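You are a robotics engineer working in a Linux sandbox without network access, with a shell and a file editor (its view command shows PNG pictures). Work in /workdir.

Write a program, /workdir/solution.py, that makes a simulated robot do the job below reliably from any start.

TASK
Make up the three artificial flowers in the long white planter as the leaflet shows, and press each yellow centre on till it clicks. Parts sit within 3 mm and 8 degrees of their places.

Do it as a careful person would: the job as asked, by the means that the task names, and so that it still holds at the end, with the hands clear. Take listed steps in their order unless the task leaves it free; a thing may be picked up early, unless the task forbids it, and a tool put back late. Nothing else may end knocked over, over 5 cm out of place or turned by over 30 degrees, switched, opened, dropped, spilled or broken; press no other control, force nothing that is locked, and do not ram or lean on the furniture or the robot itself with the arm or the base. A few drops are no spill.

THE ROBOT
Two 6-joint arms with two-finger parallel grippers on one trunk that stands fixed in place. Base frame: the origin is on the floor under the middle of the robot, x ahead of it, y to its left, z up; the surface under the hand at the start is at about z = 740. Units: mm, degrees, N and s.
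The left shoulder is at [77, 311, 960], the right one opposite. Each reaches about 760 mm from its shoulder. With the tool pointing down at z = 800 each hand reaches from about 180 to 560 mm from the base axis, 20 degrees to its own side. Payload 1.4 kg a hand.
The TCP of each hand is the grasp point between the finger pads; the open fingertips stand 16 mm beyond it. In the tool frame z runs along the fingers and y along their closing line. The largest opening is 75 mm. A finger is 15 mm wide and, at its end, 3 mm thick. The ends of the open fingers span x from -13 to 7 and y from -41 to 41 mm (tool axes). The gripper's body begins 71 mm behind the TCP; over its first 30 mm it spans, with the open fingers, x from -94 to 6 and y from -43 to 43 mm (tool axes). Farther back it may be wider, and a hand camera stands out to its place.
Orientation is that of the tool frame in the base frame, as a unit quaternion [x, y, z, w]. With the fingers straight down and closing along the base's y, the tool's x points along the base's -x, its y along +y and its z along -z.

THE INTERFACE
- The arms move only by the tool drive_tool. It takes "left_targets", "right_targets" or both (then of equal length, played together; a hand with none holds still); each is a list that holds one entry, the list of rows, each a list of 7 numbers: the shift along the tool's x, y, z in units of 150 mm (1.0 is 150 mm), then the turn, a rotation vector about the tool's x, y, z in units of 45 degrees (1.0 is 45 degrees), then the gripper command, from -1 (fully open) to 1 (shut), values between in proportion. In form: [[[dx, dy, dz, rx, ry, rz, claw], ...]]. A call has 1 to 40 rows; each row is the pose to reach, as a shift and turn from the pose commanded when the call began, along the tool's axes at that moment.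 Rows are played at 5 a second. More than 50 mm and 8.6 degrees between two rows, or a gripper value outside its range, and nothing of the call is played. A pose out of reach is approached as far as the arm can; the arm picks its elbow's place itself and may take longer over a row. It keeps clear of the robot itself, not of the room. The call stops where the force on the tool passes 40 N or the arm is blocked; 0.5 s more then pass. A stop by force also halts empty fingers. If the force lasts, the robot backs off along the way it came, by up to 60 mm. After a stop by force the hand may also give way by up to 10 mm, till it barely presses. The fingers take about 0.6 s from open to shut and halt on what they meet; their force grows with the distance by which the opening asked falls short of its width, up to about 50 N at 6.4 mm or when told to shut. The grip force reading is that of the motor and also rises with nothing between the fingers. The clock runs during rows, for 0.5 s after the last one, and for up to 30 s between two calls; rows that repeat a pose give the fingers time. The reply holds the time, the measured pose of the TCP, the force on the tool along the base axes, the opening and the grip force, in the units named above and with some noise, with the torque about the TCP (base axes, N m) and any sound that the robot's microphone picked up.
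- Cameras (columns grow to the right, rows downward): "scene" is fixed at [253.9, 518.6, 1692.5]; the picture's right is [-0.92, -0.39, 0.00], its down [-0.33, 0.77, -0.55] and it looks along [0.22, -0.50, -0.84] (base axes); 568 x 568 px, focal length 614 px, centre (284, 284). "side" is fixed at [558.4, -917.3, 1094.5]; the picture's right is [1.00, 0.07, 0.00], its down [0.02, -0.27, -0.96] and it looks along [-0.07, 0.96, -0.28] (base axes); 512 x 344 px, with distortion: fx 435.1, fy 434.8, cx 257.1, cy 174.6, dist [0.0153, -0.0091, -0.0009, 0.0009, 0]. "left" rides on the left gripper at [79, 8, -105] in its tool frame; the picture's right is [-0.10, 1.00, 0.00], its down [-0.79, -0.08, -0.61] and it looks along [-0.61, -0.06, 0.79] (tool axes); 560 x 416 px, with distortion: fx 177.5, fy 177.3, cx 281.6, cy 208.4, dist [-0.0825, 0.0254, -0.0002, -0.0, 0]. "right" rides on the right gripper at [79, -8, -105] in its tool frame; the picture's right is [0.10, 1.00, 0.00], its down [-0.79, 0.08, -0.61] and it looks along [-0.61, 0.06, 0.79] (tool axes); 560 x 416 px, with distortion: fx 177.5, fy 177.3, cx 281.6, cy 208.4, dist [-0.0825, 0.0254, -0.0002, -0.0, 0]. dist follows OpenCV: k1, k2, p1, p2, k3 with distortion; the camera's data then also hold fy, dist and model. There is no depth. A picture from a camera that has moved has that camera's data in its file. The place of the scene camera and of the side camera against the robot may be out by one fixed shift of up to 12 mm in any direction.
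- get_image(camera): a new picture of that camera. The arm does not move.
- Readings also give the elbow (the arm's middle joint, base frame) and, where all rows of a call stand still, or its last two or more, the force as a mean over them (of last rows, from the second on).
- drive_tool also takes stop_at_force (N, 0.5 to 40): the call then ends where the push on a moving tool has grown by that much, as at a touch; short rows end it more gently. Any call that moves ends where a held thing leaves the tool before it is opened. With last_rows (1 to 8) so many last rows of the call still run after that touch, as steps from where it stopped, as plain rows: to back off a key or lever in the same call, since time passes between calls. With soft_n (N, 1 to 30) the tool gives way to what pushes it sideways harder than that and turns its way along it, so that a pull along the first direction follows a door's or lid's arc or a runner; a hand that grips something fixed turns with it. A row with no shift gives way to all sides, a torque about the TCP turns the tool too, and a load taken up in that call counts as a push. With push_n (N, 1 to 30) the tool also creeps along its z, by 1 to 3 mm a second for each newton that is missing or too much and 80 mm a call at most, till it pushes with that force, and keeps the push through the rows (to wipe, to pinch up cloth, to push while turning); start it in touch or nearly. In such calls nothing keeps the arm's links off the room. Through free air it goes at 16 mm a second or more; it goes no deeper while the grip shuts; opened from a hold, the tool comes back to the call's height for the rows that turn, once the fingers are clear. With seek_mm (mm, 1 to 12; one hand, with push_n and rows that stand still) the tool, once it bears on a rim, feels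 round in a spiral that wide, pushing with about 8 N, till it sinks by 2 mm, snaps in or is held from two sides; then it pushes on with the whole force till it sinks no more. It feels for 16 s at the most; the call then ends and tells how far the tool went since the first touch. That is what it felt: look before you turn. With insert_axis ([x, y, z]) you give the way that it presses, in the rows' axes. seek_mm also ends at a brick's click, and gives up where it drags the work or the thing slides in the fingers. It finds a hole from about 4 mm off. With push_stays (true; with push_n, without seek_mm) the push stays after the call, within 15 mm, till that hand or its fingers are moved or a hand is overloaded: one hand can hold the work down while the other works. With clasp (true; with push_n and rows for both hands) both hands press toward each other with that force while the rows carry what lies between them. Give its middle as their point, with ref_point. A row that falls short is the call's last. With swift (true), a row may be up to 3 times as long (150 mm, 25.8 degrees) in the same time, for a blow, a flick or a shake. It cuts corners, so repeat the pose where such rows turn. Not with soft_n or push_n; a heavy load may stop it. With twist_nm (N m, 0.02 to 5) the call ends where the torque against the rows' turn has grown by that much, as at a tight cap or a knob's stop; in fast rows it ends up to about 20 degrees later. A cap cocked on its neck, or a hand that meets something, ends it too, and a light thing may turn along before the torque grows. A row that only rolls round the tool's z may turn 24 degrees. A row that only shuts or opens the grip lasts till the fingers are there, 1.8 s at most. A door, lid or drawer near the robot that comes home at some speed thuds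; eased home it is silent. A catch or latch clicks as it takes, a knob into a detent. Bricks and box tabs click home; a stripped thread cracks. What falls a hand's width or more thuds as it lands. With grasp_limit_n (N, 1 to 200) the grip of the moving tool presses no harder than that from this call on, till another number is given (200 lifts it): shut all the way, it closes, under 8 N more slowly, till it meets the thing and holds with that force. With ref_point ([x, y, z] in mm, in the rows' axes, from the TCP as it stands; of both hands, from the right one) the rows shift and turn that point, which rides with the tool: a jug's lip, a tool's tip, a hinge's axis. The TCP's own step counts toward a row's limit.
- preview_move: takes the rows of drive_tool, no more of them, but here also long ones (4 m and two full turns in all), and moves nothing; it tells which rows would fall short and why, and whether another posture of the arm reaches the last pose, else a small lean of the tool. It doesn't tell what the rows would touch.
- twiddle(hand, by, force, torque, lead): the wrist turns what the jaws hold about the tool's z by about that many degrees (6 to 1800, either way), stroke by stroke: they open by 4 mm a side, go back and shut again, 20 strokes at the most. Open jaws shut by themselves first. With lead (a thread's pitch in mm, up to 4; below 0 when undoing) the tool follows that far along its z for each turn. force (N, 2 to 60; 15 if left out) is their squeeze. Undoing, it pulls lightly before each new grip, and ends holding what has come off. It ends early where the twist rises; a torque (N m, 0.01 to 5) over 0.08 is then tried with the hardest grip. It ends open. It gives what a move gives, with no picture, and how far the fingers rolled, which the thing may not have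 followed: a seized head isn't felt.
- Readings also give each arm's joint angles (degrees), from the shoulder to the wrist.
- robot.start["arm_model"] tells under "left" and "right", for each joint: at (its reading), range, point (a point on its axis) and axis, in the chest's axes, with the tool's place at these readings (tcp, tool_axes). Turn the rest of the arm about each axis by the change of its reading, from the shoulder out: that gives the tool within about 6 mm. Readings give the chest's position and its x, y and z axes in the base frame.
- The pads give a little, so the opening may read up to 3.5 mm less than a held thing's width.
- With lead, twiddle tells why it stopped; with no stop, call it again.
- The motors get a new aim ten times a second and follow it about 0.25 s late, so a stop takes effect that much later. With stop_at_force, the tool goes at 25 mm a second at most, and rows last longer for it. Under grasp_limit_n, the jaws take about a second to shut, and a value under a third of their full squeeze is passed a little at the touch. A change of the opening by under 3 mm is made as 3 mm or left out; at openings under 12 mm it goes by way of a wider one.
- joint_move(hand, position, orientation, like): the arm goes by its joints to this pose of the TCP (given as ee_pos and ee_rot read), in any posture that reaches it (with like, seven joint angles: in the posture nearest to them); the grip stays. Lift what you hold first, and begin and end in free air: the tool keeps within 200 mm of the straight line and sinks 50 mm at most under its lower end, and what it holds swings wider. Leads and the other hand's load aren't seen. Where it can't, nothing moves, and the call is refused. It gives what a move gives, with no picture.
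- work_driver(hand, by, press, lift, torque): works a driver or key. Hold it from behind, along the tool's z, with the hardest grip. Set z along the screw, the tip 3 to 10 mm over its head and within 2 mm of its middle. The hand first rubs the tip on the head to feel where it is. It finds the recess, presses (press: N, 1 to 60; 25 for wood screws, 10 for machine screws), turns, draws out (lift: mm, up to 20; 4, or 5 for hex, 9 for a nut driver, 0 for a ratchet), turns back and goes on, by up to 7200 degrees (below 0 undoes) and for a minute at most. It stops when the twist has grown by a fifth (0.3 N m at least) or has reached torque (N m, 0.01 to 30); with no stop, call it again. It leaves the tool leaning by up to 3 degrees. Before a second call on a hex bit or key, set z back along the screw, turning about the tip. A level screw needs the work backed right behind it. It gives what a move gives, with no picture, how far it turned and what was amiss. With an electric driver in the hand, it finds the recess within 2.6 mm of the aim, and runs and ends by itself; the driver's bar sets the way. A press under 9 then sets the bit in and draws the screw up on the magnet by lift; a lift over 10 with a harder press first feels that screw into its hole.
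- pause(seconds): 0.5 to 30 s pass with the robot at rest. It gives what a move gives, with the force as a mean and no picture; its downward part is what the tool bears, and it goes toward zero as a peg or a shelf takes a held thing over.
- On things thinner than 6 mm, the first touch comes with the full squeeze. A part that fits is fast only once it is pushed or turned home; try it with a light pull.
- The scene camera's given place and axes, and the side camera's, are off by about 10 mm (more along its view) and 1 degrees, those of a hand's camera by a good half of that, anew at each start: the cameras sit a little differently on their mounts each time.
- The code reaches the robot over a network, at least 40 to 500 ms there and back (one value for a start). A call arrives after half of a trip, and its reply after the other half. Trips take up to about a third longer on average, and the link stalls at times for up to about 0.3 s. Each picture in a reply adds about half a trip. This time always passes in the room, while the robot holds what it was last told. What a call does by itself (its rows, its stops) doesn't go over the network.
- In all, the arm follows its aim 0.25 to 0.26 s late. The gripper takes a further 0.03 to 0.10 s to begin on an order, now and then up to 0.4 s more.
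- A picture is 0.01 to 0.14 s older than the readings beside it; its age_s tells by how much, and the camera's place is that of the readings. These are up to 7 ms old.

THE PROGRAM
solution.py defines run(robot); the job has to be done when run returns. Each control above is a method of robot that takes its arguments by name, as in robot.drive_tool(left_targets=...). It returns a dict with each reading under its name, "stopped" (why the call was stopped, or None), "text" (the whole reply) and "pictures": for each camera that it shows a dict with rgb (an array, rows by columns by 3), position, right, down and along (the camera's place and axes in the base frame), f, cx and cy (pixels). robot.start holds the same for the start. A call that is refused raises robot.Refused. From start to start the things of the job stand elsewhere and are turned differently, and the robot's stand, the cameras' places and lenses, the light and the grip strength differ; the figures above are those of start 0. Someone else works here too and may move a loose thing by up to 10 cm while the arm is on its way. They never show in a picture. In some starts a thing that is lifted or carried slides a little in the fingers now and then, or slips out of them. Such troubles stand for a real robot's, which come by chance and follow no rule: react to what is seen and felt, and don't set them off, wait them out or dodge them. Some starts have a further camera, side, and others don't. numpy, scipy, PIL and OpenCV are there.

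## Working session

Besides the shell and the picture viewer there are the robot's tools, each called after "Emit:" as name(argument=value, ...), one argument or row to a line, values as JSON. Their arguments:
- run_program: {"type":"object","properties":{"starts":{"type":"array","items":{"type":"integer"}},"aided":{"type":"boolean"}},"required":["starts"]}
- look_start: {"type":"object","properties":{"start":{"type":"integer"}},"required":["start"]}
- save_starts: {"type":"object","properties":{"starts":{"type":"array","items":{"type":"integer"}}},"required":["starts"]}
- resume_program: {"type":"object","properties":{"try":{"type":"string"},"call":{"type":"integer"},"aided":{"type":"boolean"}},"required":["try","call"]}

Start 0 reads:
t: 0.0
left_ee_pos: [260.2, 466.6, 974.9]
left_ee_rot: [-0.006, 1.0, 0.002, -0.007]
left_ft_force: [0.2, 0.2, 0.0]
left_moment: [-0.04, 0.0, 0.01]
left_width: 75.0
left_grip_force: 0.0
left_joint angles: [-34.0, 5.6, 0.0, 99.9, 74.9, 90.6, -33.4]
left_elbow: [97.9, 325.8, 1222.9]
right_ee_pos: [262.3, -458.0, 974.5]
right_ee_rot: [0.006, 1.0, -0.004, -0.009]
right_ft_force: [0.3, 1.2, 0.1]
right_moment: [-0.01, 0.0, 0.03]
right_width: 75.0
right_grip_force: 0.0
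right_joint angles: [-32.3, 5.0, 0.0, 100.8, 74.8, 90.9, -31.5]
right_elbow: [97.1, -323.1, 1223.0]
chest position: [-0.0, 0.0, 959.9]
chest axes: [[1.0, 0.0004, 0.0], [-0.0004, 1.0, 0.0], [0.0, 0.0, 1.0]]
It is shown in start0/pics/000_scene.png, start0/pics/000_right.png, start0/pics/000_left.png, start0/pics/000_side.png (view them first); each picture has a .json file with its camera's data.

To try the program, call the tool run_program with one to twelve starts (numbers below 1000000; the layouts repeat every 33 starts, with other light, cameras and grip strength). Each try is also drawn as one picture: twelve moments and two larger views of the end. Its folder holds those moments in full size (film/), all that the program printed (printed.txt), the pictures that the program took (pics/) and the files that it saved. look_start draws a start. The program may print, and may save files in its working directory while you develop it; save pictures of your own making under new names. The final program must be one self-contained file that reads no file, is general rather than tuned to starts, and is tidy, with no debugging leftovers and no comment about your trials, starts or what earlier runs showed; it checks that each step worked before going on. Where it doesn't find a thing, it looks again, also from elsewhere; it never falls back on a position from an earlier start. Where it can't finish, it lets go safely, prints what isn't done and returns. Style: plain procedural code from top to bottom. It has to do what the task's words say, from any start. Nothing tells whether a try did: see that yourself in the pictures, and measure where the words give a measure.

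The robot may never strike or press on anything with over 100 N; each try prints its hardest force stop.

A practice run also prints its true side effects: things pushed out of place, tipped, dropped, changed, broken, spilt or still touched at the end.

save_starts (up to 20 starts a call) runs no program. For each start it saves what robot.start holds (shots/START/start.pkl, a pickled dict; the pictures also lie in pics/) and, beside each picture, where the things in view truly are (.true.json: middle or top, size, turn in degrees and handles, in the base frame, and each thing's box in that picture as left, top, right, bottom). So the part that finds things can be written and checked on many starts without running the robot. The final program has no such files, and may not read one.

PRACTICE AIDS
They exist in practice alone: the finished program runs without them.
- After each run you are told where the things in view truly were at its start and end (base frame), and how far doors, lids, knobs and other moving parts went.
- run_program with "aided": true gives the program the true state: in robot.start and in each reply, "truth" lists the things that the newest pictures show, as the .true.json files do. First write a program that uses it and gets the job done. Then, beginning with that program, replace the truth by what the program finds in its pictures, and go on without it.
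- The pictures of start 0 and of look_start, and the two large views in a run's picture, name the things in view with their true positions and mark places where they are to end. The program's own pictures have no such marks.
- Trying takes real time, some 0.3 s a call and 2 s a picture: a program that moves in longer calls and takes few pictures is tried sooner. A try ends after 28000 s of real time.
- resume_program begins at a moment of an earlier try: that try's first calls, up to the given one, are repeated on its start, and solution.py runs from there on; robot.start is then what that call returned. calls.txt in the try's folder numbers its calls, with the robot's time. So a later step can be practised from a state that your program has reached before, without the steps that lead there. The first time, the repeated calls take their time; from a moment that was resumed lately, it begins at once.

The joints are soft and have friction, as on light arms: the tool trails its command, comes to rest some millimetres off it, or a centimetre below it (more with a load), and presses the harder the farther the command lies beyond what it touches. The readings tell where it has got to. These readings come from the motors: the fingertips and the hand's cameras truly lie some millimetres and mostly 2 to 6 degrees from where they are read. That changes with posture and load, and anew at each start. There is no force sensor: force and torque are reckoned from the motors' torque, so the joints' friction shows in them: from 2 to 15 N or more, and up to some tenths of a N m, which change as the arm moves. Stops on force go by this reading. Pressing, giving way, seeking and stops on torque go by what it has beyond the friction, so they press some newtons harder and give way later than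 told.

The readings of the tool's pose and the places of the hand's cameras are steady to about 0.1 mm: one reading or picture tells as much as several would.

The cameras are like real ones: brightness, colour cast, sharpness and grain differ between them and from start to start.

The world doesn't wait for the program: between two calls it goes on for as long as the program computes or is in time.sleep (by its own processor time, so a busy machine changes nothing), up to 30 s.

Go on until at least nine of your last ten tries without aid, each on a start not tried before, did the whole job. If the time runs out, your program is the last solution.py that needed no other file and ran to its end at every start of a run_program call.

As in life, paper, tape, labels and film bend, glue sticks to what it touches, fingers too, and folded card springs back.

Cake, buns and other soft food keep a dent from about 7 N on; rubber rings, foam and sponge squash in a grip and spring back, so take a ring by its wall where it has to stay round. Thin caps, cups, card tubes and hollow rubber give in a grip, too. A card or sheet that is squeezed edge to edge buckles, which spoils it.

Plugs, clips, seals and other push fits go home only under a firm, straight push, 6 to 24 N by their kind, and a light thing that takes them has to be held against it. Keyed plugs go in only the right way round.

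```bash
cd /workdir; ls -laR . | head -60; cat start0/pics/*.json
```

```text
.:
total 16
drwxr-xr-x  4 agent agent 4096 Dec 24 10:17 .
drwxr-xr-x 22 root  root  4096 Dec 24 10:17 ..
drwxr-xr-x  2 agent agent 4096 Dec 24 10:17 pics
drwxr-xr-x  3 agent agent 4096 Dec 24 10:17 start0

./pics:
total 8
drwxr-xr-x 2 agent agent 4096 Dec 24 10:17 .
drwxr-xr-x 4 agent agent 4096 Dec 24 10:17 ..

./start0:
total 12
drwxr-xr-x 3 agent agent 4096 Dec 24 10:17 .
drwxr-xr-x 4 agent agent 4096 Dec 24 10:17 ..
drwxr-xr-x 2 agent agent 4096 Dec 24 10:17 pics

./start0/pics:
total 1364
drwxr-xr-x 2 agent agent   4096 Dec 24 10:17 .
drwxr-xr-x 3 agent agent   4096 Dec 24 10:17 ..
-rw-r--r-- 1 agent agent    274 Jan  1  1970 000_left.json
-rw-r--r-- 1 agent agent 321957 Jan  1  1970 000_left.png
-rw-r--r-- 1 agent agent    274 Jan  1  1970 000_right.json
-rw-r--r-- 1 agent agent 283748 Jan  1  1970 000_right.png
-rw-r--r-- 1 agent agent    195 Jan  1  1970 000_scene.json
-rw-r--r-- 1 agent agent 518289 Jan  1  1970 000_scene.png
-rw-r--r-- 1 agent agent    273 Jan  1  1970 000_side.json
-rw-r--r-- 1 agent agent 238558 Jan  1  1970 000_side.png
{"position": [182.5, 473.3, 1081.1], "right": [0.0869, 0.9962, 0.0034], "down": [0.7955, -0.0715, 0.6018], "along": [0.5998, -0.0494, -0.7986], "f": 177.5, "cx": 281.6, "cy": 208.4, "fy": 177.3, "dist": [-0.0825, 0.0254, -0.0002, -0.0, 0], "model": "radial", "age_s": 0.121}{"position": [185.2, -463.4, 1080.9], "right": [-0.0845, 0.9964, -0.0069], "down": [0.7977, 0.0718, 0.5987], "along": [0.5971, 0.0451, -0.801], "f": 177.5, "cx": 281.6, "cy": 208.4, "fy": 177.3, "dist": [-0.0825, 0.0254, -0.0002, -0.0, 0], "model": "radial", "age_s": 0.109}{"position": [253.9, 518.6, 1692.5], "right": [-0.9194, -0.3934, 0.0], "down": [-0.3291, 0.769, -0.548], "along":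 [0.2156, -0.5038, -0.8365], "f": 614.3, "cx": 284.0, "cy": 284.0, "age_s": 0.105}{"position": [558.4, -917.3, 1094.5], "right": [0.9976, 0.0697, 0.0], "down": [0.0192, -0.2743, -0.9614], "along": [-0.067, 0.9591, -0.275], "f": 435.1, "cx": 257.1, "cy": 174.6, "fy": 434.8, "dist": [0.0153, -0.0091, -0.0009, 0.0009, 0], "model": "radial", "age_s": 0.124}
```

View /workdir/start0/pics/000_scene.png

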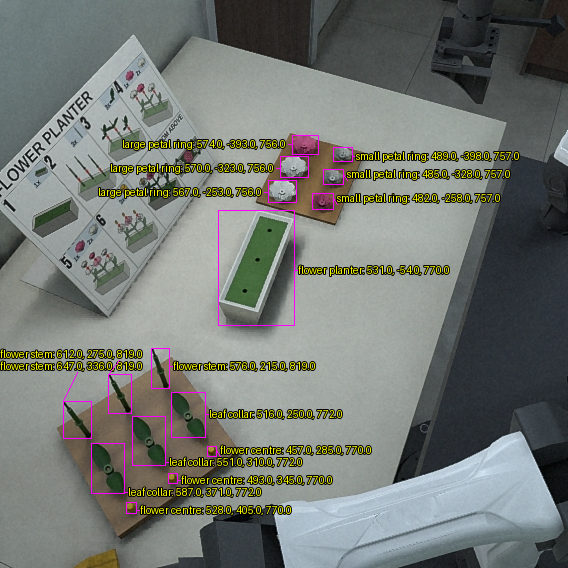

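View /workdir/start0/pics/000_right.png

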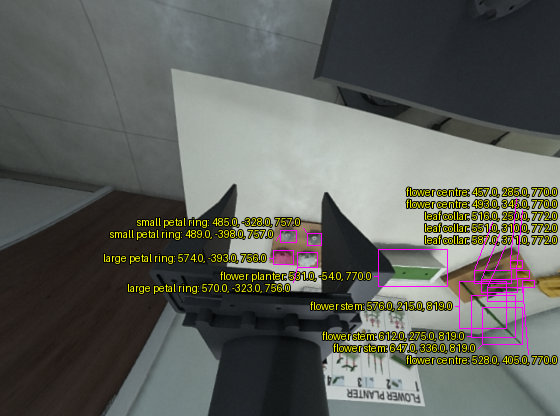

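View /workdir/start0/pics/000_left.png

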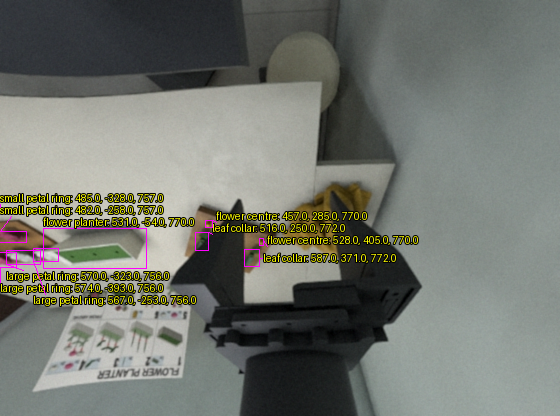

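View /workdir/start0/pics/000_side.png

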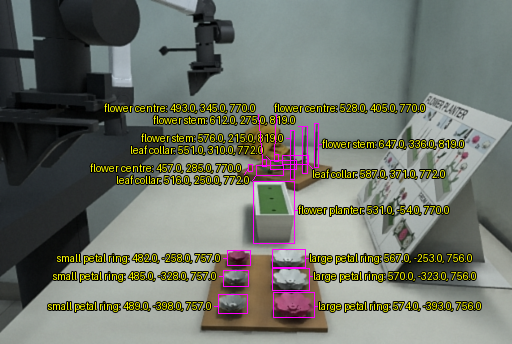

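Emit:
save_starts(
  starts=[0,1,2,3,4,5,6,7,8,9,10,11,12,13,14,15,16,17,18,19],
)

```text
shots/0: start.pkl, pics/000_scene.true.json, pics/000_right.true.json, pics/000_left.true.json, pics/000_side.true.json
shots/1: start.pkl, pics/000_scene.true.json, pics/000_right.true.json, pics/000_left.true.json, pics/000_side.true.json
shots/2: start.pkl, pics/000_scene.true.json, pics/000_right.true.json, pics/000_left.true.json, pics/000_side.true.json
shots/3: start.pkl, pics/000_scene.true.json, pics/000_right.true.json, pics/000_left.true.json, pics/000_side.true.json
shots/4: start.pkl, pics/000_scene.true.json, pics/000_right.true.json, pics/000_left.true.json, pics/000_side.true.json
shots/5: start.pkl, pics/000_scene.true.json, pics/000_right.true.json, pics/000_left.true.json, pics/000_side.true.json
shots/6: start.pkl, pics/000_scene.true.json, pics/000_right.true.json, pics/000_left.true.json, pics/000_side.true.json
shots/7: start.pkl, pics/000_scene.true.json, pics/000_right.true.json, pics/000_left.true.json, pics/000_side.true.json
shots/8: start.pkl, pics/000_scene.true.json, pics/000_right.true.json, pics/000_left.true.json, pics/000_side.true.json
shots/9: start.pkl, pics/000_scene.true.json, pics/000_right.true.json, pics/000_left.true.json, pics/000_side.true.json
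shots/10: start.pkl, pics/000_scene.true.json, pics/000_right.true.json, pics/000_left.true.json, pics/000_side.true.json
shots/11: start.pkl, pics/000_scene.true.json, pics/000_right.true.json, pics/000_left.true.json, pics/000_side.true.json
shots/12: start.pkl, pics/000_scene.true.json, pics/000_right.true.json, pics/000_left.true.json, pics/000_side.true.json
shots/13: start.pkl, pics/000_scene.true.json, pics/000_right.true.json, pics/000_left.true.json, pics/000_side.true.json
shots/14: start.pkl, pics/000_scene.true.json, pics/000_right.true.json, pics/000_left.true.json, pics/000_side.true.json
shots/15: start.pkl, pics/000_scene.true.json, pics/000_right.true.json, pics/000_left.true.json, pics/000_side.true.json
shots/16: start.pkl, pics/000_scene.true.json, pics/000_right.true.json, pics/000_left.true.json, pics/000_side.true.json
shots/17: start.pkl, pics/000_scene.true.json, pics/000_right.true.json, pics/000_left.true.json, pics/000_side.true.json
shots/18: start.pkl, pics/000_scene.true.json, pics/000_right.true.json, pics/000_left.true.json, pics/000_side.true.json
shots/19: start.pkl, pics/000_scene.true.json, pics/000_right.true.json, pics/000_left.true.json, pics/000_side.true.json
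```

```bash
cd /workdir; nproc; free -g; python3 -V; python3 -c "import cv2, scipy, numpy; print(cv2.__version__, scipy.__version__, numpy.__version__)"; pip list 2>/dev/null | head -50
```

```text
2
               total        used        free      shared  buff/cache   available
Mem:               3           0           3           0           0           3
Swap:              0           0           0
Python 3.13.15
4.12.0 1.16.1 2.3.5
```

Emit:
save_starts(
  starts=[20,21,22,23,24,25,26,27,28,29,30,31,32,33,34,35,36,37,38,39],
)

```text
shots/20: start.pkl, pics/000_scene.true.json, pics/000_right.true.json, pics/000_left.true.json, pics/000_side.true.json
shots/21: start.pkl, pics/000_scene.true.json, pics/000_right.true.json, pics/000_left.true.json, pics/000_side.true.json
shots/22: start.pkl, pics/000_scene.true.json, pics/000_right.true.json, pics/000_left.true.json, pics/000_side.true.json
shots/23: start.pkl, pics/000_scene.true.json, pics/000_right.true.json, pics/000_left.true.json, pics/000_side.true.json
shots/24: start.pkl, pics/000_scene.true.json, pics/000_right.true.json, pics/000_left.true.json, pics/000_side.true.json
shots/25: start.pkl, pics/000_scene.true.json, pics/000_right.true.json, pics/000_left.true.json, pics/000_side.true.json
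shots/26: start.pkl, pics/000_scene.true.json, pics/000_right.true.json, pics/000_left.true.json, pics/000_side.true.json
shots/27: start.pkl, pics/000_scene.true.json, pics/000_right.true.json, pics/000_left.true.json, pics/000_side.true.json
shots/28: start.pkl, pics/000_scene.true.json, pics/000_right.true.json, pics/000_left.true.json, pics/000_side.true.json
shots/29: start.pkl, pics/000_scene.true.json, pics/000_right.true.json, pics/000_left.true.json, pics/000_side.true.json
shots/30: start.pkl, pics/000_scene.true.json, pics/000_right.true.json, pics/000_left.true.json, pics/000_side.true.json
shots/31: start.pkl, pics/000_scene.true.json, pics/000_right.true.json, pics/000_left.true.json, pics/000_side.true.json
shots/32: start.pkl, pics/000_scene.true.json, pics/000_right.true.json, pics/000_left.true.json, pics/000_side.true.json
shots/33: start.pkl, pics/000_scene.true.json, pics/000_right.true.json, pics/000_left.true.json, pics/000_side.true.json
shots/34: start.pkl, pics/000_scene.true.json, pics/000_right.true.json, pics/000_left.true.json, pics/000_side.true.json
shots/35: start.pkl, pics/000_scene.true.json, pics/000_right.true.json, pics/000_left.true.json, pics/000_side.true.json
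shots/36: start.pkl, pics/000_scene.true.json, pics/000_right.true.json, pics/000_left.true.json, pics/000_side.true.json
shots/37: start.pkl, pics/000_scene.true.json, pics/000_right.true.json, pics/000_left.true.json, pics/000_side.true.json
shots/38: start.pkl, pics/000_scene.true.json, pics/000_right.true.json, pics/000_left.true.json, pics/000_side.true.json
shots/39: start.pkl, pics/000_scene.true.json, pics/000_right.true.json, pics/000_left.true.json, pics/000_side.true.json
```

```bash
cd /workdir; ls -R shots/0; cat shots/0/pics/000_scene.true.json; echo; python3 -c "
import pickle
d=pickle.load(open('shots/0/start.pkl','rb'))
for k,v in d.items():
    if k=='pictures':
        for c,p in v.items(): print(c,{a:(b.shape if a=='rgb' else b) for a,b in p.items()})
    else: print(k,v)
"
```

```text
shots/0:
pics
start.pkl

shots/0/pics:
000_left.json
000_left.png
000_left.true.json
000_right.json
000_right.png
000_right.true.json
000_scene.json
000_scene.png
000_scene.true.json
000_side.json
000_side.png
000_side.true.json
{"time_s": 0.0, "things": [{"name": "flower planter", "centre": [531.0, -54.0, 770.0], "size": [214.0, 74.0, 61.0], "yaw": -84.0, "tilt": 0, "foot_top_z": [740.0, 801.0], "box": [218, 210, 294, 325]}, {"name": "flower stem", "centre": [647.0, 336.0, 819.0], "size": [12.0, 12.0, 151.0], "yaw": 60.0, "tilt": 0, "foot_top_z": [744.0, 895.0], "box": [63, 401, 91, 438]}, {"name": "leaf collar", "centre": [587.0, 371.0, 772.0], "size": [90.0, 24.0, 20.0], "yaw": -30.0, "tilt": 0, "foot_top_z": [762.0, 782.0], "box": [91, 443, 124, 493]}, {"name": "large petal ring", "centre": [570.0, -323.0, 756.0], "size": [56.0, 58.0, 17.0], "yaw": 93.0, "tilt": 0, "foot_top_z": [748.0, 765.0], "box": [280, 156, 308, 177]}, {"name": "small petal ring", "centre": [489.0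, -398.0, 757.0], "size": [42.0, 39.0, 19.0], "yaw": 93.0, "tilt": 0, "foot_top_z": [748.0, 767.0], "box": [333, 147, 352, 161]}, {"name": "flower stem", "centre": [612.0, 275.0, 819.0], "size": [12.0, 12.0, 151.0], "yaw": 60.0, "tilt": 0, "foot_top_z": [744.0, 895.0], "box": [108, 374, 131, 413]}, {"name": "leaf collar", "centre": [551.0, 310.0, 772.0], "size": [90.0, 24.0, 20.0], "yaw": -30.0, "tilt": 0, "foot_top_z": [762.0, 782.0], "box": [132, 416, 165, 465]}, {"name": "large petal ring", "centre": [574.0, -393.0, 756.0], "size": [56.0, 58.0, 17.0], "yaw": 93.0, "tilt": 0, "foot_top_z": [748.0, 765.0], "box": [292, 135, 318, 154]}, {"name": "small petal ring", "centre": [482.0, -258.0, 757.0], "size": [42.0, 39.0, 19.0], "yaw": 93.0, "tilt": 0, "foot_top_z": [748.0, 767.0], "box": [312, 193, 333, 209]}, {"name": "flower stem", "centre": [576.0, 215.0, 819.0], "size": [12.0, 12.0, 151.0], "yaw": 60.0, "tilt": 0, "foot_top_z": [744.0, 895.0], "box": [151, 348, 169, 388]}, {"name": "leaf collar", "centre": [516.0, 250.0, 772.0], "size": [90.0, 24.0, 20.0], "yaw": -30.0, "tilt": 0, "foot_top_z": [762.0, 782.0], "box": [171, 392, 205, 437]}, {"name": "large petal ring", "centre": [567.0, -253.0, 756.0], "size": [56.0, 58.0, 17.0], "yaw": 93.0, "tilt": 0, "foot_top_z": [748.0, 765.0], "box": [268, 180, 296, 202]}, {"name": "small petal ring", "centre": [485.0, -328.0, 757.0], "size": [42.0, 39.0, 19.0], "yaw": 93.0, "tilt": 0, "foot_top_z": [748.0, 767.0], "box": [323, 169, 343, 184]}, {"name": "flower centre", "centre": [528.0, 405.0, 770.0], "size": [12.0, 12.0, 17.0], "yaw": 60.0, "tilt": 0, "foot_top_z": [762.0, 779.0], "box": [126, 502, 136, 513]}, {"name": "flower centre", "centre": [493.0, 345.0, 770.0], "size": [12.0, 12.0, 17.0], "yaw": 60.0, "tilt": 0, "foot_top_z":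 [762.0, 779.0], "box": [168, 473, 177, 483]}, {"name": "flower centre", "centre": [457.0, 285.0, 770.0], "size": [12.0, 12.0, 17.0], "yaw": 60.0, "tilt": 0, "foot_top_z": [762.0, 779.0], "box": [207, 446, 216, 456]}]}
stopped None
text t: 0.0
left_ee_pos: [260.2, 466.6, 974.9]
left_ee_rot: [-0.006, 1.0, 0.002, -0.007]
left_ft_force: [0.2, 0.2, 0.0]
left_moment: [-0.04, 0.0, 0.01]
left_width: 75.0
left_grip_force: 0.0
left_joint angles: [-34.0, 5.6, 0.0, 99.9, 74.9, 90.6, -33.4]
left_elbow: [97.9, 325.8, 1222.9]
right_ee_pos: [262.3, -458.0, 974.5]
right_ee_rot: [0.006, 1.0, -0.004, -0.009]
right_ft_force: [0.3, 1.2, 0.1]
right_moment: [-0.01, 0.0, 0.03]
right_width: 75.0
right_grip_force: 0.0
right_joint angles: [-32.3, 5.0, 0.0, 100.8, 74.8, 90.9, -31.5]
right_elbow: [97.1, -323.1, 1223.0]
chest position: [-0.0, 0.0, 959.9]
chest axes: [[1.0, 0.0004, 0.0], [-0.0004, 1.0, 0.0], [0.0, 0.0, 1.0]]
t 0.0
left_ee_pos [260.2, 466.6, 974.9]
left_ee_rot [-0.006, 1.0, 0.002, -0.007]
left_ft_force [0.2, 0.2, 0.0]
left_moment [-0.04, 0.0, 0.01]
left_width 75.0
left_grip_force 0.0
left_joint angles [-34.0, 5.6, 0.0, 99.9, 74.9, 90.6, -33.4]
left_elbow [97.9, 325.8, 1222.9]
right_ee_pos [262.3, -458.0, 974.5]
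right_ee_rot [0.006, 1.0, -0.004, -0.009]
right_ft_force [0.3, 1.2, 0.1]
right_moment [-0.01, 0.0, 0.03]
right_width 75.0
right_grip_force 0.0
right_joint angles [-32.3, 5.0, 0.0, 100.8, 74.8, 90.9, -31.5]
right_elbow [97.1, -323.1, 1223.0]
chest position [-0.0, 0.0, 959.9]
chest axes [[1.0, 0.0004, 0.0], [-0.0004, 1.0, 0.0], [0.0, 0.0, 1.0]]
scene {'position': array([ 253.9,  518.6, 1692.5]), 'right': array([-0.9194, -0.3934,  0.    ]), 'down': array([-0.3291,  0.769 , -0.548 ]), 'along': array([ 0.2156, -0.5038, -0.8365]), 'f': 614.3, 'cx': 284.0, 'cy': 284.0, 'age_s': 0.105, 'rgb': (568, 568, 3)}
right {'position': array([ 185.2, -463.4, 1080.9]), 'right': array([-0.0845,  0.9964, -0.0069]), 'down': array([0.7977, 0.0718, 0.5987]), 'along': array([ 0.5971,  0.0451, -0.801 ]), 'f': 177.5, 'cx': 281.6, 'cy': 208.4, 'fy': 177.3, 'dist': array([-0.0825,  0.0254, -0.0002, -0.    ,  0.    ]), 'model': 'radial', 'age_s': 0.109, 'rgb': (416, 560, 3)}
left {'position': array([ 182.5,  473.3, 1081.1]), 'right': array([0.0869, 0.9962, 0.0034]), 'down': array([ 0.7955, -0.0715,  0.6018]), 'along': array([ 0.5998, -0.0494, -0.7986]), 'f': 177.5, 'cx': 281.6, 'cy': 208.4, 'fy': 177.3, 'dist': array([-0.0825,  0.0254, -0.0002, -0.    ,  0.    ]), 'model': 'radial', 'age_s': 0.121, 'rgb': (416, 560, 3)}
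side {'position': array([ 558.4, -917.3, 1094.5]), 'right': array([0.9976, 0.0697, 0.    ]), 'down': array([ 0.0192, -0.2743, -0.9614]), 'along': array([-0.067 ,  0.9591, -0.275 ]), 'f': 435.1, 'cx': 257.1, 'cy': 174.6, 'fy': 434.8, 'dist': array([ 0.0153, -0.0091, -0.0009,  0.0009,  0.    ]), 'model': 'radial', 'age_s': 0.124, 'rgb': (344, 512, 3)}
arm_model {'left': {'at': [-34.01, 5.65, 0.0, 99.95, 74.9, 90.64, -33.36], 'range': [[-148.0, 173.0], [-88.0, 118.0], [0.0, 0.0], [2.0, 175.0], [-88.0, 88.0], [2.0, 178.0], [-118.0, 118.0]], 'point': [[60.0, 300.0, -40.9], [76.6, 311.2, 0.0], [76.6, 311.2, 0.0], [98.1, 325.7, 262.7], [307.1, 466.7, 254.6], [339.3, 488.5, 180.3], [306.1, 466.5, 145.3]], 'axis': [[0.0, 0.0, -1.0], [-0.5593, 0.829, 0.0], [0.0, 0.0, 0.0], [-0.5593, 0.829, 0.0], [-0.5593, 0.829, 0.0], [0.8289, 0.5593, -0.0086], [0.0134, -0.0044, 0.9999]], 'slides': [False, False, False, False, False, False, False], 'tcp': [260.4, 466.6, 14.9], 'tool_axes': [[-0.9998, -0.0113, 0.0133], [-0.0113, 0.9999, 0.0046], [-0.0134, 0.0044, -0.9999]]}, 'right': {'at': [-32.28, 5.01, 0.0, 100.79, 74.77, 90.94, -31.54], 'range': [[-148.0, 173.0], [-88.0, 118.0], [0.0, 0.0], [2.0, 175.0], [-88.0, 88.0], [2.0, 178.0], [-118.0, 118.0]], 'point': [[60.0, -300.0, -40.9], [76.9, -310.7, 0.0], [76.9, -310.7, 0.0], [96.4, -323.0, 263.0], [309.6, -457.6, 254.0], [342.3, -478.3, 179.6], [308.3, -457.5, 144.7]], 'axis': [[0.0, 0.0, 1.0], [0.534, 0.8455, 0.0], [0.0, 0.0, 0.0], [0.534, 0.8455, 0.0], [0.534, 0.8455, 0.0], [-0.8455, 0.534, 0.0099], [-0.0171, -0.0085, -0.9998]], 'slides': [False, False, False, False, False, False, False], 'tcp': [262.1, -458.1, 14.5], 'tool_axes': [[-0.9998, 0.0129, 0.017], [0.0127, 0.9999, -0.0087], [-0.0171, -0.0085, -0.9998]]}}
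```

```bash
cd /workdir; mkdir -p tmp; cat > tmp/sheet.py <<'E'
import pickle, numpy as np, cv2, json
for g in range(0,36,12):
    ims=[]
    for s in range(g,g+12):
        d=pickle.load(open(f'shots/{s}/start.pkl','rb'))
        im=d['pictures']['scene']['rgb'][:,:,::-1].copy()
        print(s, im.shape, list(d['pictures']), d['pictures']['scene']['position'], d['pictures']['scene']['f'], d['pictures']['left']['rgb'].shape, d['pictures']['left']['f'], d['left_ee_pos'], d['right_ee_pos'], d['chest position'])
        im=cv2.resize(im,(500,500),interpolation=cv2.INTER_AREA)
        cv2.putText(im,str(s),(5,25),0,1,(0,0,255),2)
        ims.append(im)
    cv2.imwrite(f'tmp/sheet{g}.png',np.vstack([np.hstack(ims[i:i+4]) for i in range(0,12,4)]))
E
python3 tmp/sheet.py
```

```text
0 (568, 568, 3) ['scene', 'right', 'left', 'side'] [ 253.9  518.6 1692.5] 614.3 (416, 560, 3) 177.5 [260.2, 466.6, 974.9] [262.3, -458.0, 974.5] [-0.0, 0.0, 959.9]
1 (568, 568, 3) ['scene', 'right', 'left', 'side'] [ 214.5 -517.3 1660.7] 650.7 (416, 560, 3) 177.5 [260.8, 465.5, 975.8] [263.3, -457.1, 975.0] [0.1, -0.0, 960.0]
2 (568, 568, 3) ['scene', 'right', 'left', 'side'] [ 774.7 -978.5 1669.9] 780.3 (416, 560, 3) 177.5 [264.4, 463.1, 1001.5] [314.0, -111.7, 978.8] [0.1, 0.0, 960.0]
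3 (568, 568, 3) ['scene', 'right', 'left', 'side'] [ 341.9 -815.2 1379.7] 656.3 (416, 560, 3) 177.5 [260.8, 459.1, 975.3] [263.7, -465.2, 975.7] [-0.0, -0.0, 959.9]
4 (568, 568, 3) ['scene', 'right', 'left', 'side'] [ 343.5 -648.7 1617.4] 617.6 (416, 560, 3) 177.5 [255.6, 464.4, 975.8] [266.3, -458.7, 976.4] [-0.1, 0.1, 960.2]
5 (568, 568, 3) ['scene', 'right', 'left', 'side'] [ 147.3  471.7 1681.3] 613.4 (416, 560, 3) 177.5 [265.2, 462.9, 974.6] [264.1, -465.3, 975.8] [-0.1, -0.1, 959.9]
6 (568, 568, 3) ['scene', 'right', 'left', 'side'] [-135.1 -600.5 1847.5] 697.7 (416, 560, 3) 177.5 [254.9, 468.9, 975.7] [310.0, -115.3, 979.3] [0.0, -0.0, 960.0]
7 (568, 568, 3) ['scene', 'right', 'left', 'side'] [-109.2 -578.4 1882.3] 704.2 (416, 560, 3) 177.5 [268.1, 458.0, 974.9] [297.5, -152.0, 1006.5] [-0.2, 0.0, 960.0]
8 (568, 568, 3) ['scene', 'right', 'left', 'side'] [ 157.6  469.3 1687.6] 573.7 (416, 560, 3) 177.5 [259.9, 465.6, 975.1] [265.1, -458.2, 1021.3] [-0.0, -0.0, 960.0]
9 (568, 568, 3) ['scene', 'right', 'left', 'side'] [ 403.6 -875.  1833.1] 780.3 (416, 560, 3) 177.5 [262.3, 462.2, 976.3] [296.6, -149.5, 978.5] [-0.1, -0.1, 959.8]
10 (568, 568, 3) ['scene', 'right', 'left', 'side'] [-220.3 -865.1 2170.8] 780.3 (416, 560, 3) 177.5 [259.0, 466.6, 975.5] [308.1, -127.7, 977.9] [0.1, -0.1, 960.0]
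11 (568, 568, 3) ['scene', 'right', 'left', 'side'] [ 799.2 -751.2 1379.3] 625.6 (416, 560, 3) 177.5 [260.9, 465.5, 1026.7] [266.5, -458.9, 1027.3] [0.1, 0.1, 959.9]
12 (568, 568, 3) ['scene', 'right', 'left', 'side'] [-197.3 -872.6 2160.7] 780.3 (416, 560, 3) 177.5 [262.9, 459.6, 976.3] [296.5, -149.9, 978.3] [-0.0, -0.1, 959.9]
13 (568, 568, 3) ['scene', 'right', 'left', 'side'] [ 357.2 -665.3 1603.9] 630.1 (416, 560, 3) 177.5 [268.2, 458.9, 1016.4] [260.3, -468.4, 975.8] [0.0, 0.1, 960.1]
14 (568, 568, 3) ['scene', 'right', 'left', 'side'] [ -91.2 -855.  2263.8] 780.3 (416, 560, 3) 177.5 [262.4, 461.6, 1012.2] [303.9, -144.9, 1026.3] [-0.0, 0.1, 960.0]
15 (568, 568, 3) ['scene', 'right', 'left', 'side'] [ 858.9  583.6 1577.4] 662.2 (416, 560, 3) 177.5 [261.4, 465.4, 980.7] [298.7, -143.8, 978.6] [0.1, 0.0, 959.8]
16 (568, 568, 3) ['scene', 'right', 'left', 'side'] [  93.7  499.5 1628.2] 559.9 (416, 560, 3) 177.5 [265.4, 457.0, 978.2] [258.8, -466.7, 1018.2] [0.1, 0.0, 960.1]
17 (568, 568, 3) ['scene', 'right', 'left', 'side'] [ 325.7 -658.6 1587.8] 619.1 (416, 560, 3) 177.5 [258.2, 467.9, 974.7] [268.9, -458.8, 976.6] [-0.0, -0.1, 960.0]
18 (568, 568, 3) ['scene', 'right', 'left', 'side'] [ 741.8 -790.2 1384.2] 641.4 (416, 560, 3) 177.5 [262.2, 458.4, 975.7] [262.3, -467.2, 975.4] [-0.1, -0.1, 960.0]
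19 (568, 568, 3) ['scene', 'right', 'left', 'side'] [ 264.  -655.6 1553.8] 579.0 (416, 560, 3) 177.5 [262.6, 462.4, 977.1] [305.1, -129.6, 1002.2] [0.0, -0.1, 959.9]
20 (568, 568, 3) ['scene', 'right', 'left', 'side'] [ 298.5 -509.3 1666.1] 556.5 (416, 560, 3) 177.5 [264.4, 462.3, 974.9] [246.9, -111.9, 1029.3] [-0.1, 0.0, 960.1]
21 (568, 568, 3) ['scene', 'right', 'left', 'side'] [ 786.1 -691.3 1448.1] 587.3 (416, 560, 3) 177.5 [264.2, 462.3, 975.3] [304.4, -132.9, 978.6] [-0.0, 0.0, 960.0]
22 (568, 568, 3) ['scene', 'right', 'left', 'side'] [ 617.5 -992.7 1701.6] 780.3 (416, 560, 3) 177.5 [257.4, 464.6, 977.0] [296.5, -148.7, 1023.8] [-0.1, -0.1, 959.8]
23 (568, 568, 3) ['scene', 'right', 'left', 'side'] [ 477.9 -934.1 1829.9] 780.3 (416, 560, 3) 177.5 [264.2, 460.7, 975.9] [258.4, -464.2, 975.8] [0.1, -0.1, 960.0]
24 (568, 568, 3) ['scene', 'right', 'left', 'side'] [-161.8 -750.3 2282. ] 780.3 (416, 560, 3) 177.5 [263.2, 460.1, 1018.5] [309.2, -118.9, 978.6] [0.2, 0.0, 959.9]
25 (568, 568, 3) ['scene', 'right', 'left', 'side'] [ 186.6 -711.6 1389.5] 668.5 (416, 560, 3) 177.5 [260.2, 464.7, 975.4] [258.2, -79.1, 1015.2] [-0.0, 0.0, 960.1]
26 (568, 568, 3) ['scene', 'right', 'left', 'side'] [ 712.7 -703.  1489.9] 583.9 (416, 560, 3) 177.5 [257.6, 465.5, 975.5] [304.1, -133.8, 979.0] [-0.1, 0.0, 959.9]
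27 (568, 568, 3) ['scene', 'right', 'left', 'side'] [ 513.4 -942.1 1818.8] 780.3 (416, 560, 3) 177.5 [259.3, 463.5, 1013.7] [264.1, -459.5, 1012.5] [-0.0, -0.0, 960.0]
28 (568, 568, 3) ['scene', 'right', 'left', 'side'] [ 353.5 -572.9 1631.2] 572.4 (416, 560, 3) 177.5 [262.4, 460.5, 975.6] [297.5, -146.5, 978.1] [-0.2, 0.0, 960.2]
29 (568, 568, 3) ['scene', 'right', 'left', 'side'] [ 497.9 -802.2 1437.4] 628.1 (416, 560, 3) 177.5 [255.1, 468.9, 975.4] [270.5, -455.2, 1027.0] [-0.0, -0.1, 960.1]
30 (568, 568, 3) ['scene', 'right', 'left', 'side'] [ 636.7 -799.  1374.9] 594.0 (416, 560, 3) 177.5 [264.8, 463.4, 975.5] [309.0, -120.0, 979.5] [-0.0, 0.0, 959.9]
31 (568, 568, 3) ['scene', 'right', 'left', 'side'] [ 188.9 -622.5 1535.6] 599.3 (416, 560, 3) 177.5 [261.8, 466.2, 977.6] [263.8, -84.0, 1022.4] [-0.1, -0.0, 960.0]
32 (568, 568, 3) ['scene', 'right', 'left', 'side'] [ 329.8 -711.9 1459.9] 604.2 (416, 560, 3) 177.5 [258.3, 467.3, 975.4] [309.1, -118.4, 979.8] [-0.0, -0.1, 960.0]
33 (568, 568, 3) ['scene', 'right', 'left', 'side'] [ 475.2 -748.2 1503.8] 600.3 (416, 560, 3) 177.5 [261.3, 468.0, 974.2] [266.9, -462.2, 976.1] [0.1, 0.1, 960.0]
34 (568, 568, 3) ['scene', 'right', 'left', 'side'] [ 108.6 -621.6 1970.2] 780.3 (416, 560, 3) 177.5 [260.3, 465.5, 976.2] [302.4, -136.3, 1010.0] [0.1, -0.2, 959.9]
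35 (568, 568, 3) ['scene', 'right', 'left', 'side'] [ 289.4  541.2 1662.1] 633.8 (416, 560, 3) 177.5 [263.6, 462.2, 976.0] [301.3, -139.3, 1008.7] [0.1, -0.1, 959.9]
```

View /workdir/tmp/sheet0.png

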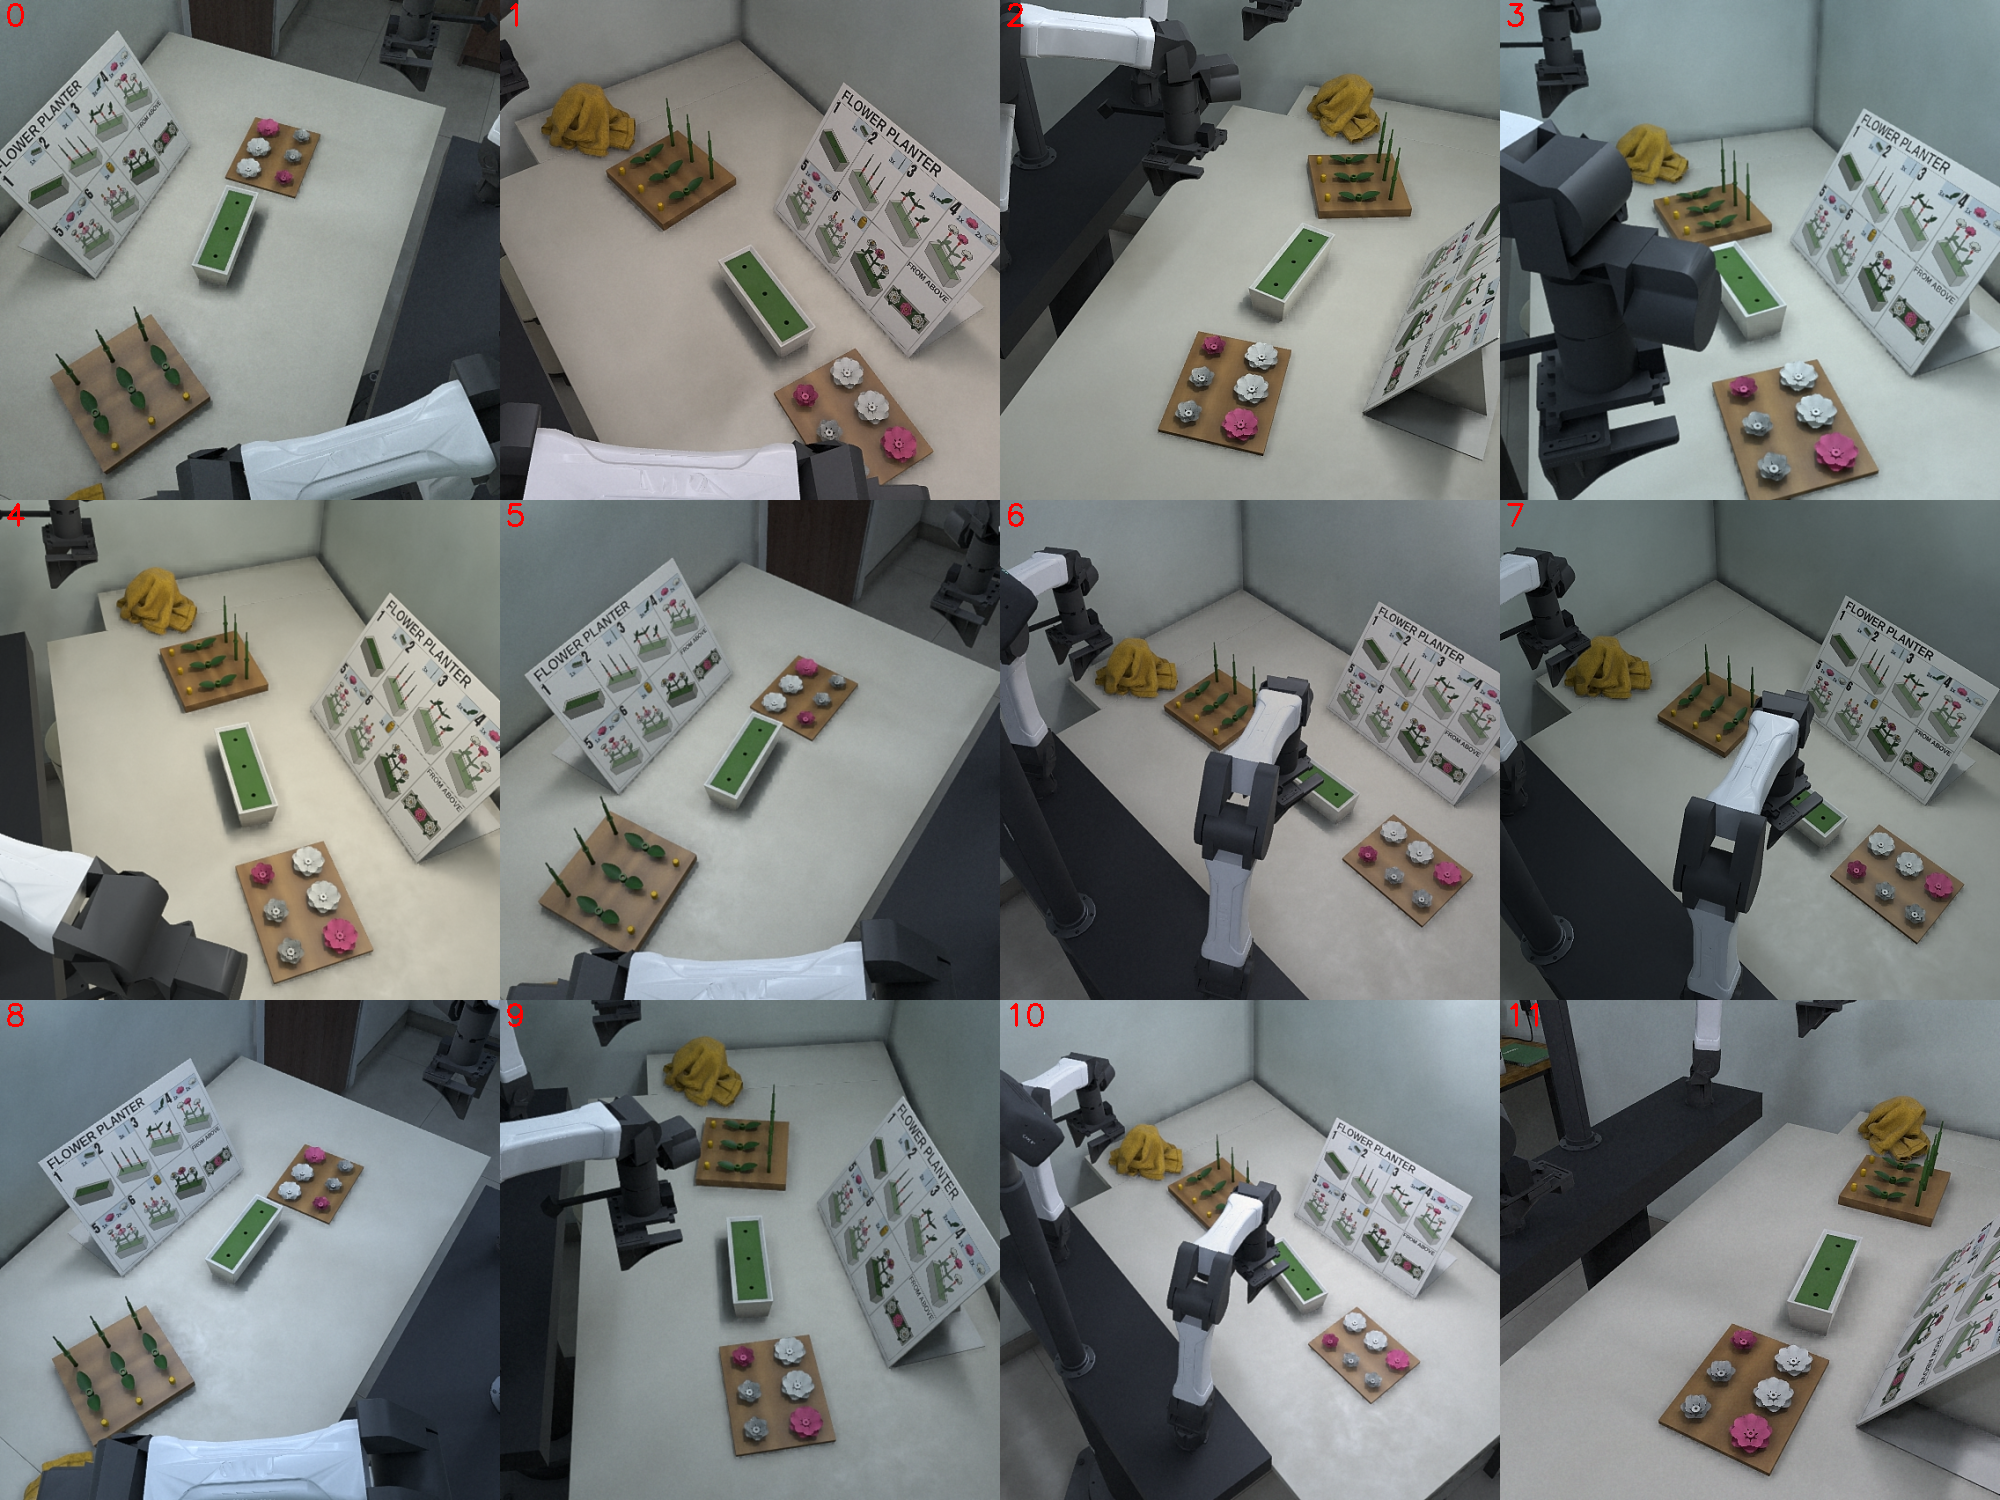

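```bash
cd /workdir; cat > tmp/truth.py <<'E'
import json, glob, pickle
for s in range(40):
    T={}
    for f in glob.glob(f'shots/{s}/pics/*.true.json'):
        for t in json.load(open(f))['things']:
            T[(t['name'],tuple(t['centre']))]=t
    def g(n): return sorted([t for k,t in T.items() if k[0]==n], key=lambda t:-t['centre'][1])
    f=lambda L:' '.join('(%d,%d)'%tuple(t['centre'][:2]) for t in L)+' y%d'%L[0]['yaw']
    print(s,'PL',f(g('flower planter')),g('flower planter')[0]['foot_top_z'],'ST',f(g('flower stem')),'LF',f(g('leaf collar')[1:2]),'CE',f(g('flower centre')[1:2]),'LG',f(g('large petal ring')),'SM',f(g('small petal ring')[1:2]), set(k[0] for k in T)-{'flower planter','flower stem','leaf collar','flower centre','large petal ring','small petal ring'})
E
python3 tmp/truth.py
python3 - <<'E'
import pickle,cv2,numpy as np
ims=[]
for s,box in ((1,(300,80,568,420)),(3,(320,110,568,440))):
    im=pickle.load(open(f'/workdir/shots/{s}/start.pkl','rb'))['pictures']['scene']['rgb'][:,:,::-1]
    c=im[box[1]:box[3],box[0]:box[2]]
    ims.append(cv2.resize(c,(900,1150),interpolation=cv2.INTER_CUBIC))
cv2.imwrite('/workdir/tmp/leaf.png',np.hstack(ims))
E
```

```text
0 PL (531,-54) y-84 [740.0, 801.0] ST (647,336) (612,275) (576,215) y60 LF (551,310) y-30 CE (493,345) y60 LG (567,-253) (570,-323) (574,-393) y93 SM (485,-328) y93 set()
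1 PL (546,-64) y-92 [740.0, 801.0] ST (611,405) (621,335) (632,266) y99 LF (552,324) y9 CE (485,314) y99 LG (589,-253) (585,-323) (580,-393) y87 SM (500,-319) y87 set()
2 PL (533,-47) y-100 [740.0, 801.0] ST (608,382) (635,317) (662,252) y113 LF (570,290) y23 CE (508,263) y113 LG (542,-251) (549,-321) (556,-391) y96 SM (465,-330) y96 set()
3 PL (547,-34) y-83 [740.0, 801.0] ST (619,346) (627,276) (636,207) y97 LF (558,268) y7 CE (490,260) y97 LG (573,-247) (572,-317) (571,-387) y89 SM (487,-317) y89 set()
4 PL (531,-31) y-93 [740.0, 801.0] ST (611,378) (616,308) (620,238) y94 LF (546,303) y4 CE (478,299) y94 LG (585,-239) (585,-309) (585,-379) y90 SM (500,-310) y90 set()
5 PL (537,-59) y-81 [740.0, 801.0] ST (624,357) (633,288) (642,218) y97 LF (564,278) y7 CE (496,270) y97 LG (585,-239) (585,-309) (585,-379) y90 SM (500,-310) y90 set()
6 PL (545,-34) y-88 [740.0, 801.0] ST (617,395) (622,325) (627,255) y94 LF (552,320) y4 CE (484,316) y94 LG (585,-239) (585,-309) (585,-379) y90 SM (500,-310) y90 set()
7 PL (515,-70) y-90 [740.0, 801.0] ST (637,356) (649,288) (661,219) y100 LF (580,275) y10 CE (513,264) y100 LG (574,-253) (576,-323) (579,-393) y92 SM (491,-327) y92 set()
8 PL (554,-67) y-87 [740.0, 801.0] ST (662,363) (637,297) (612,232) y69 LF (572,323) y-21 CE (508,347) y69 LG (554,-254) (560,-324) (565,-394) y94 SM (475,-331) y94 set()
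9 PL (520,-57) y-92 [740.0, 801.0] ST (623,348) (610,279) (597,211) y79 LF (541,292) y-11 CE (475,305) y79 LG (573,-247) (576,-317) (579,-387) y93 SM (491,-321) y93 set()
10 PL (531,-56) y-97 [740.0, 801.0] ST (619,396) (621,326) (623,256) y91 LF (551,324) y1 CE (483,323) y91 LG (568,-252) (572,-322) (576,-392) y93 SM (487,-327) y93 set()
11 PL (554,-65) y-83 [740.0, 801.0] ST (616,400) (620,330) (624,260) y93 LF (550,326) y3 CE (482,322) y93 LG (579,-245) (581,-315) (583,-385) y92 SM (496,-318) y92 set()
12 PL (536,-59) y-84 [740.0, 801.0] ST (622,322) (595,258) (569,193) y68 LF (531,284) y-22 CE (468,310) y68 LG (585,-239) (585,-309) (585,-379) y90 SM (500,-310) y90 set()
13 PL (521,-64) y-89 [740.0, 801.0] ST (619,340) (625,270) (630,200) y94 LF (555,265) y4 CE (487,260) y94 LG (585,-239) (585,-309) (585,-379) y90 SM (500,-310) y90 set()
14 PL (544,-54) y-91 [740.0, 801.0] ST (661,371) (649,302) (636,233) y80 LF (580,314) y-10 CE (513,326) y80 LG (532,-259) (557,-324) (582,-389) y111 SM (478,-355) y111 set()
15 PL (535,-44) y-93 [740.0, 801.0] ST (610,391) (629,324) (648,257) y106 LF (562,305) y16 CE (496,286) y106 LG (584,-252) (583,-322) (581,-392) y88 SM (498,-321) y88 set()
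16 PL (553,-60) y-81 [740.0, 801.0] ST (647,339) (649,269) (651,199) y91 LF (579,267) y1 CE (511,266) y91 LG (566,-246) (567,-316) (568,-386) y91 SM (482,-318) y91 set()
17 PL (542,-44) y-81 [740.0, 801.0] ST (623,371) (609,302) (596,233) y79 LF (541,315) y-11 CE (474,328) y79 LG (585,-239) (585,-309) (585,-379) y90 SM (500,-310) y90 set()
18 PL (540,-60) y-81 [740.0, 801.0] ST (628,358) (642,290) (656,221) y102 LF (573,275) y12 CE (507,262) y102 LG (582,-243) (581,-313) (579,-383) y89 SM (496,-312) y89 set()
19 PL (541,-46) y-85 [740.0, 801.0] ST (630,372) (628,302) (625,232) y88 LF (558,304) y-2 CE (490,306) y88 LG (525,-263) (553,-327) (581,-391) y114 SM (476,-362) y114 set()
20 PL (546,-31) y-97 [740.0, 801.0] ST (628,342) (633,272) (637,202) y94 LF (563,267) y4 CE (495,263) y94 LG (569,-249) (569,-319) (568,-389) y89 SM (484,-319) y89 set()
21 PL (523,-65) y-88 [740.0, 801.0] ST (614,359) (620,289) (626,219) y95 LF (551,283) y5 CE (483,277) y95 LG (585,-239) (585,-309) (585,-379) y90 SM (500,-310) y90 set()
22 PL (525,-56) y-89 [740.0, 801.0] ST (613,399) (620,329) (627,259) y96 LF (550,322) y5 CE (483,316) y96 LG (561,-251) (563,-321) (565,-391) y92 SM (478,-325) y92 set()
23 PL (522,-36) y-92 [740.0, 801.0] ST (599,347) (610,278) (622,209) y100 LF (541,266) y10 CE (474,255) y100 LG (584,-248) (583,-318) (581,-388) y89 SM (498,-317) y89 set()
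24 PL (543,-64) y-82 [740.0, 801.0] ST (624,383) (638,315) (652,246) y102 LF (570,301) y12 CE (503,287) y102 LG (550,-255) (562,-324) (574,-393) y100 SM (478,-339) y100 set()
25 PL (545,-41) y-91 [740.0, 801.0] ST (634,330) (608,265) (583,200) y69 LF (543,290) y-21 CE (480,315) y69 LG (585,-239) (585,-309) (585,-379) y90 SM (500,-310) y90 set()
26 PL (536,-49) y-89 [740.0, 801.0] ST (665,352) (637,288) (608,224) y66 LF (573,317) y-24 CE (511,345) y66 LG (559,-253) (568,-322) (577,-392) y98 SM (484,-334) y98 set()
27 PL (552,-33) y-92 [740.0, 801.0] ST (616,388) (641,322) (666,257) y111 LF (576,297) y21 CE (512,273) y111 LG (573,-249) (577,-319) (582,-388) y94 SM (493,-325) y94 set()
28 PL (555,-44) y-79 [740.0, 801.0] ST (634,362) (645,293) (656,224) y99 LF (576,281) y9 CE (509,270) y99 LG (566,-250) (573,-320) (580,-389) y96 SM (489,-329) y96 set()
29 PL (543,-32) y-98 [740.0, 801.0] ST (624,382) (614,313) (603,243) y81 LF (544,323) y-9 CE (477,333) y81 LG (585,-239) (585,-309) (585,-379) y90 SM (500,-310) y90 set()
30 PL (541,-40) y-102 [740.0, 801.0] ST (632,373) (641,304) (650,234) y97 LF (572,295) y7 CE (504,287) y97 LG (558,-255) (573,-324) (589,-392) y103 SM (491,-344) y103 set()
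31 PL (555,-40) y-110 [740.0, 801.0] ST (620,396) (629,326) (637,257) y97 LF (559,318) y7 CE (492,310) y97 LG (554,-255) (562,-325) (569,-394) y96 SM (477,-335) y96 set()
32 PL (552,-55) y-94 [740.0, 801.0] ST (630,372) (618,303) (606,234) y80 LF (549,315) y-10 CE (482,326) y80 LG (585,-239) (585,-309) (585,-379) y90 SM (500,-310) y90 set()
33 PL (531,-54) y-84 [740.0, 801.0] ST (647,336) (612,275) (576,215) y60 LF (551,310) y-30 CE (493,345) y60 LG (567,-253) (570,-323) (574,-393) y93 SM (485,-328) y93 set()
34 PL (546,-64) y-92 [740.0, 801.0] ST (611,405) (621,335) (632,266) y99 LF (552,324) y9 CE (485,314) y99 LG (589,-253) (585,-323) (580,-393) y87 SM (500,-319) y87 set()
35 PL (533,-48) y-100 [740.0, 801.0] ST (608,381) (635,317) (662,252) y113 LF (570,289) y23 CE (508,263) y113 LG (542,-252) (549,-321) (556,-391) y96 SM (465,-330) y96 set()
36 PL (547,-34) y-83 [740.0, 801.0] ST (619,346) (628,276) (636,207) y97 LF (558,268) y7 CE (491,260) y97 LG (573,-248) (572,-318) (571,-388) y89 SM (487,-317) y89 set()
37 PL (531,-31) y-93 [740.0, 801.0] ST (611,378) (616,308) (620,238) y94 LF (546,303) y4 CE (478,299) y94 LG (585,-239) (585,-309) (585,-379) y90 SM (500,-310) y90 set()
38 PL (537,-59) y-81 [740.0, 801.0] ST (624,357) (633,287) (642,218) y97 LF (564,278) y7 CE (496,269) y97 LG (585,-239) (585,-309) (585,-379) y90 SM (500,-310) y90 set()
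39 PL (545,-33) y-88 [740.0, 801.0] ST (617,395) (622,326) (627,256) y94 LF (552,321) y4 CE (484,316) y94 LG (585,-239) (585,-309) (585,-379) y90 SM (500,-310) y90 set()
```

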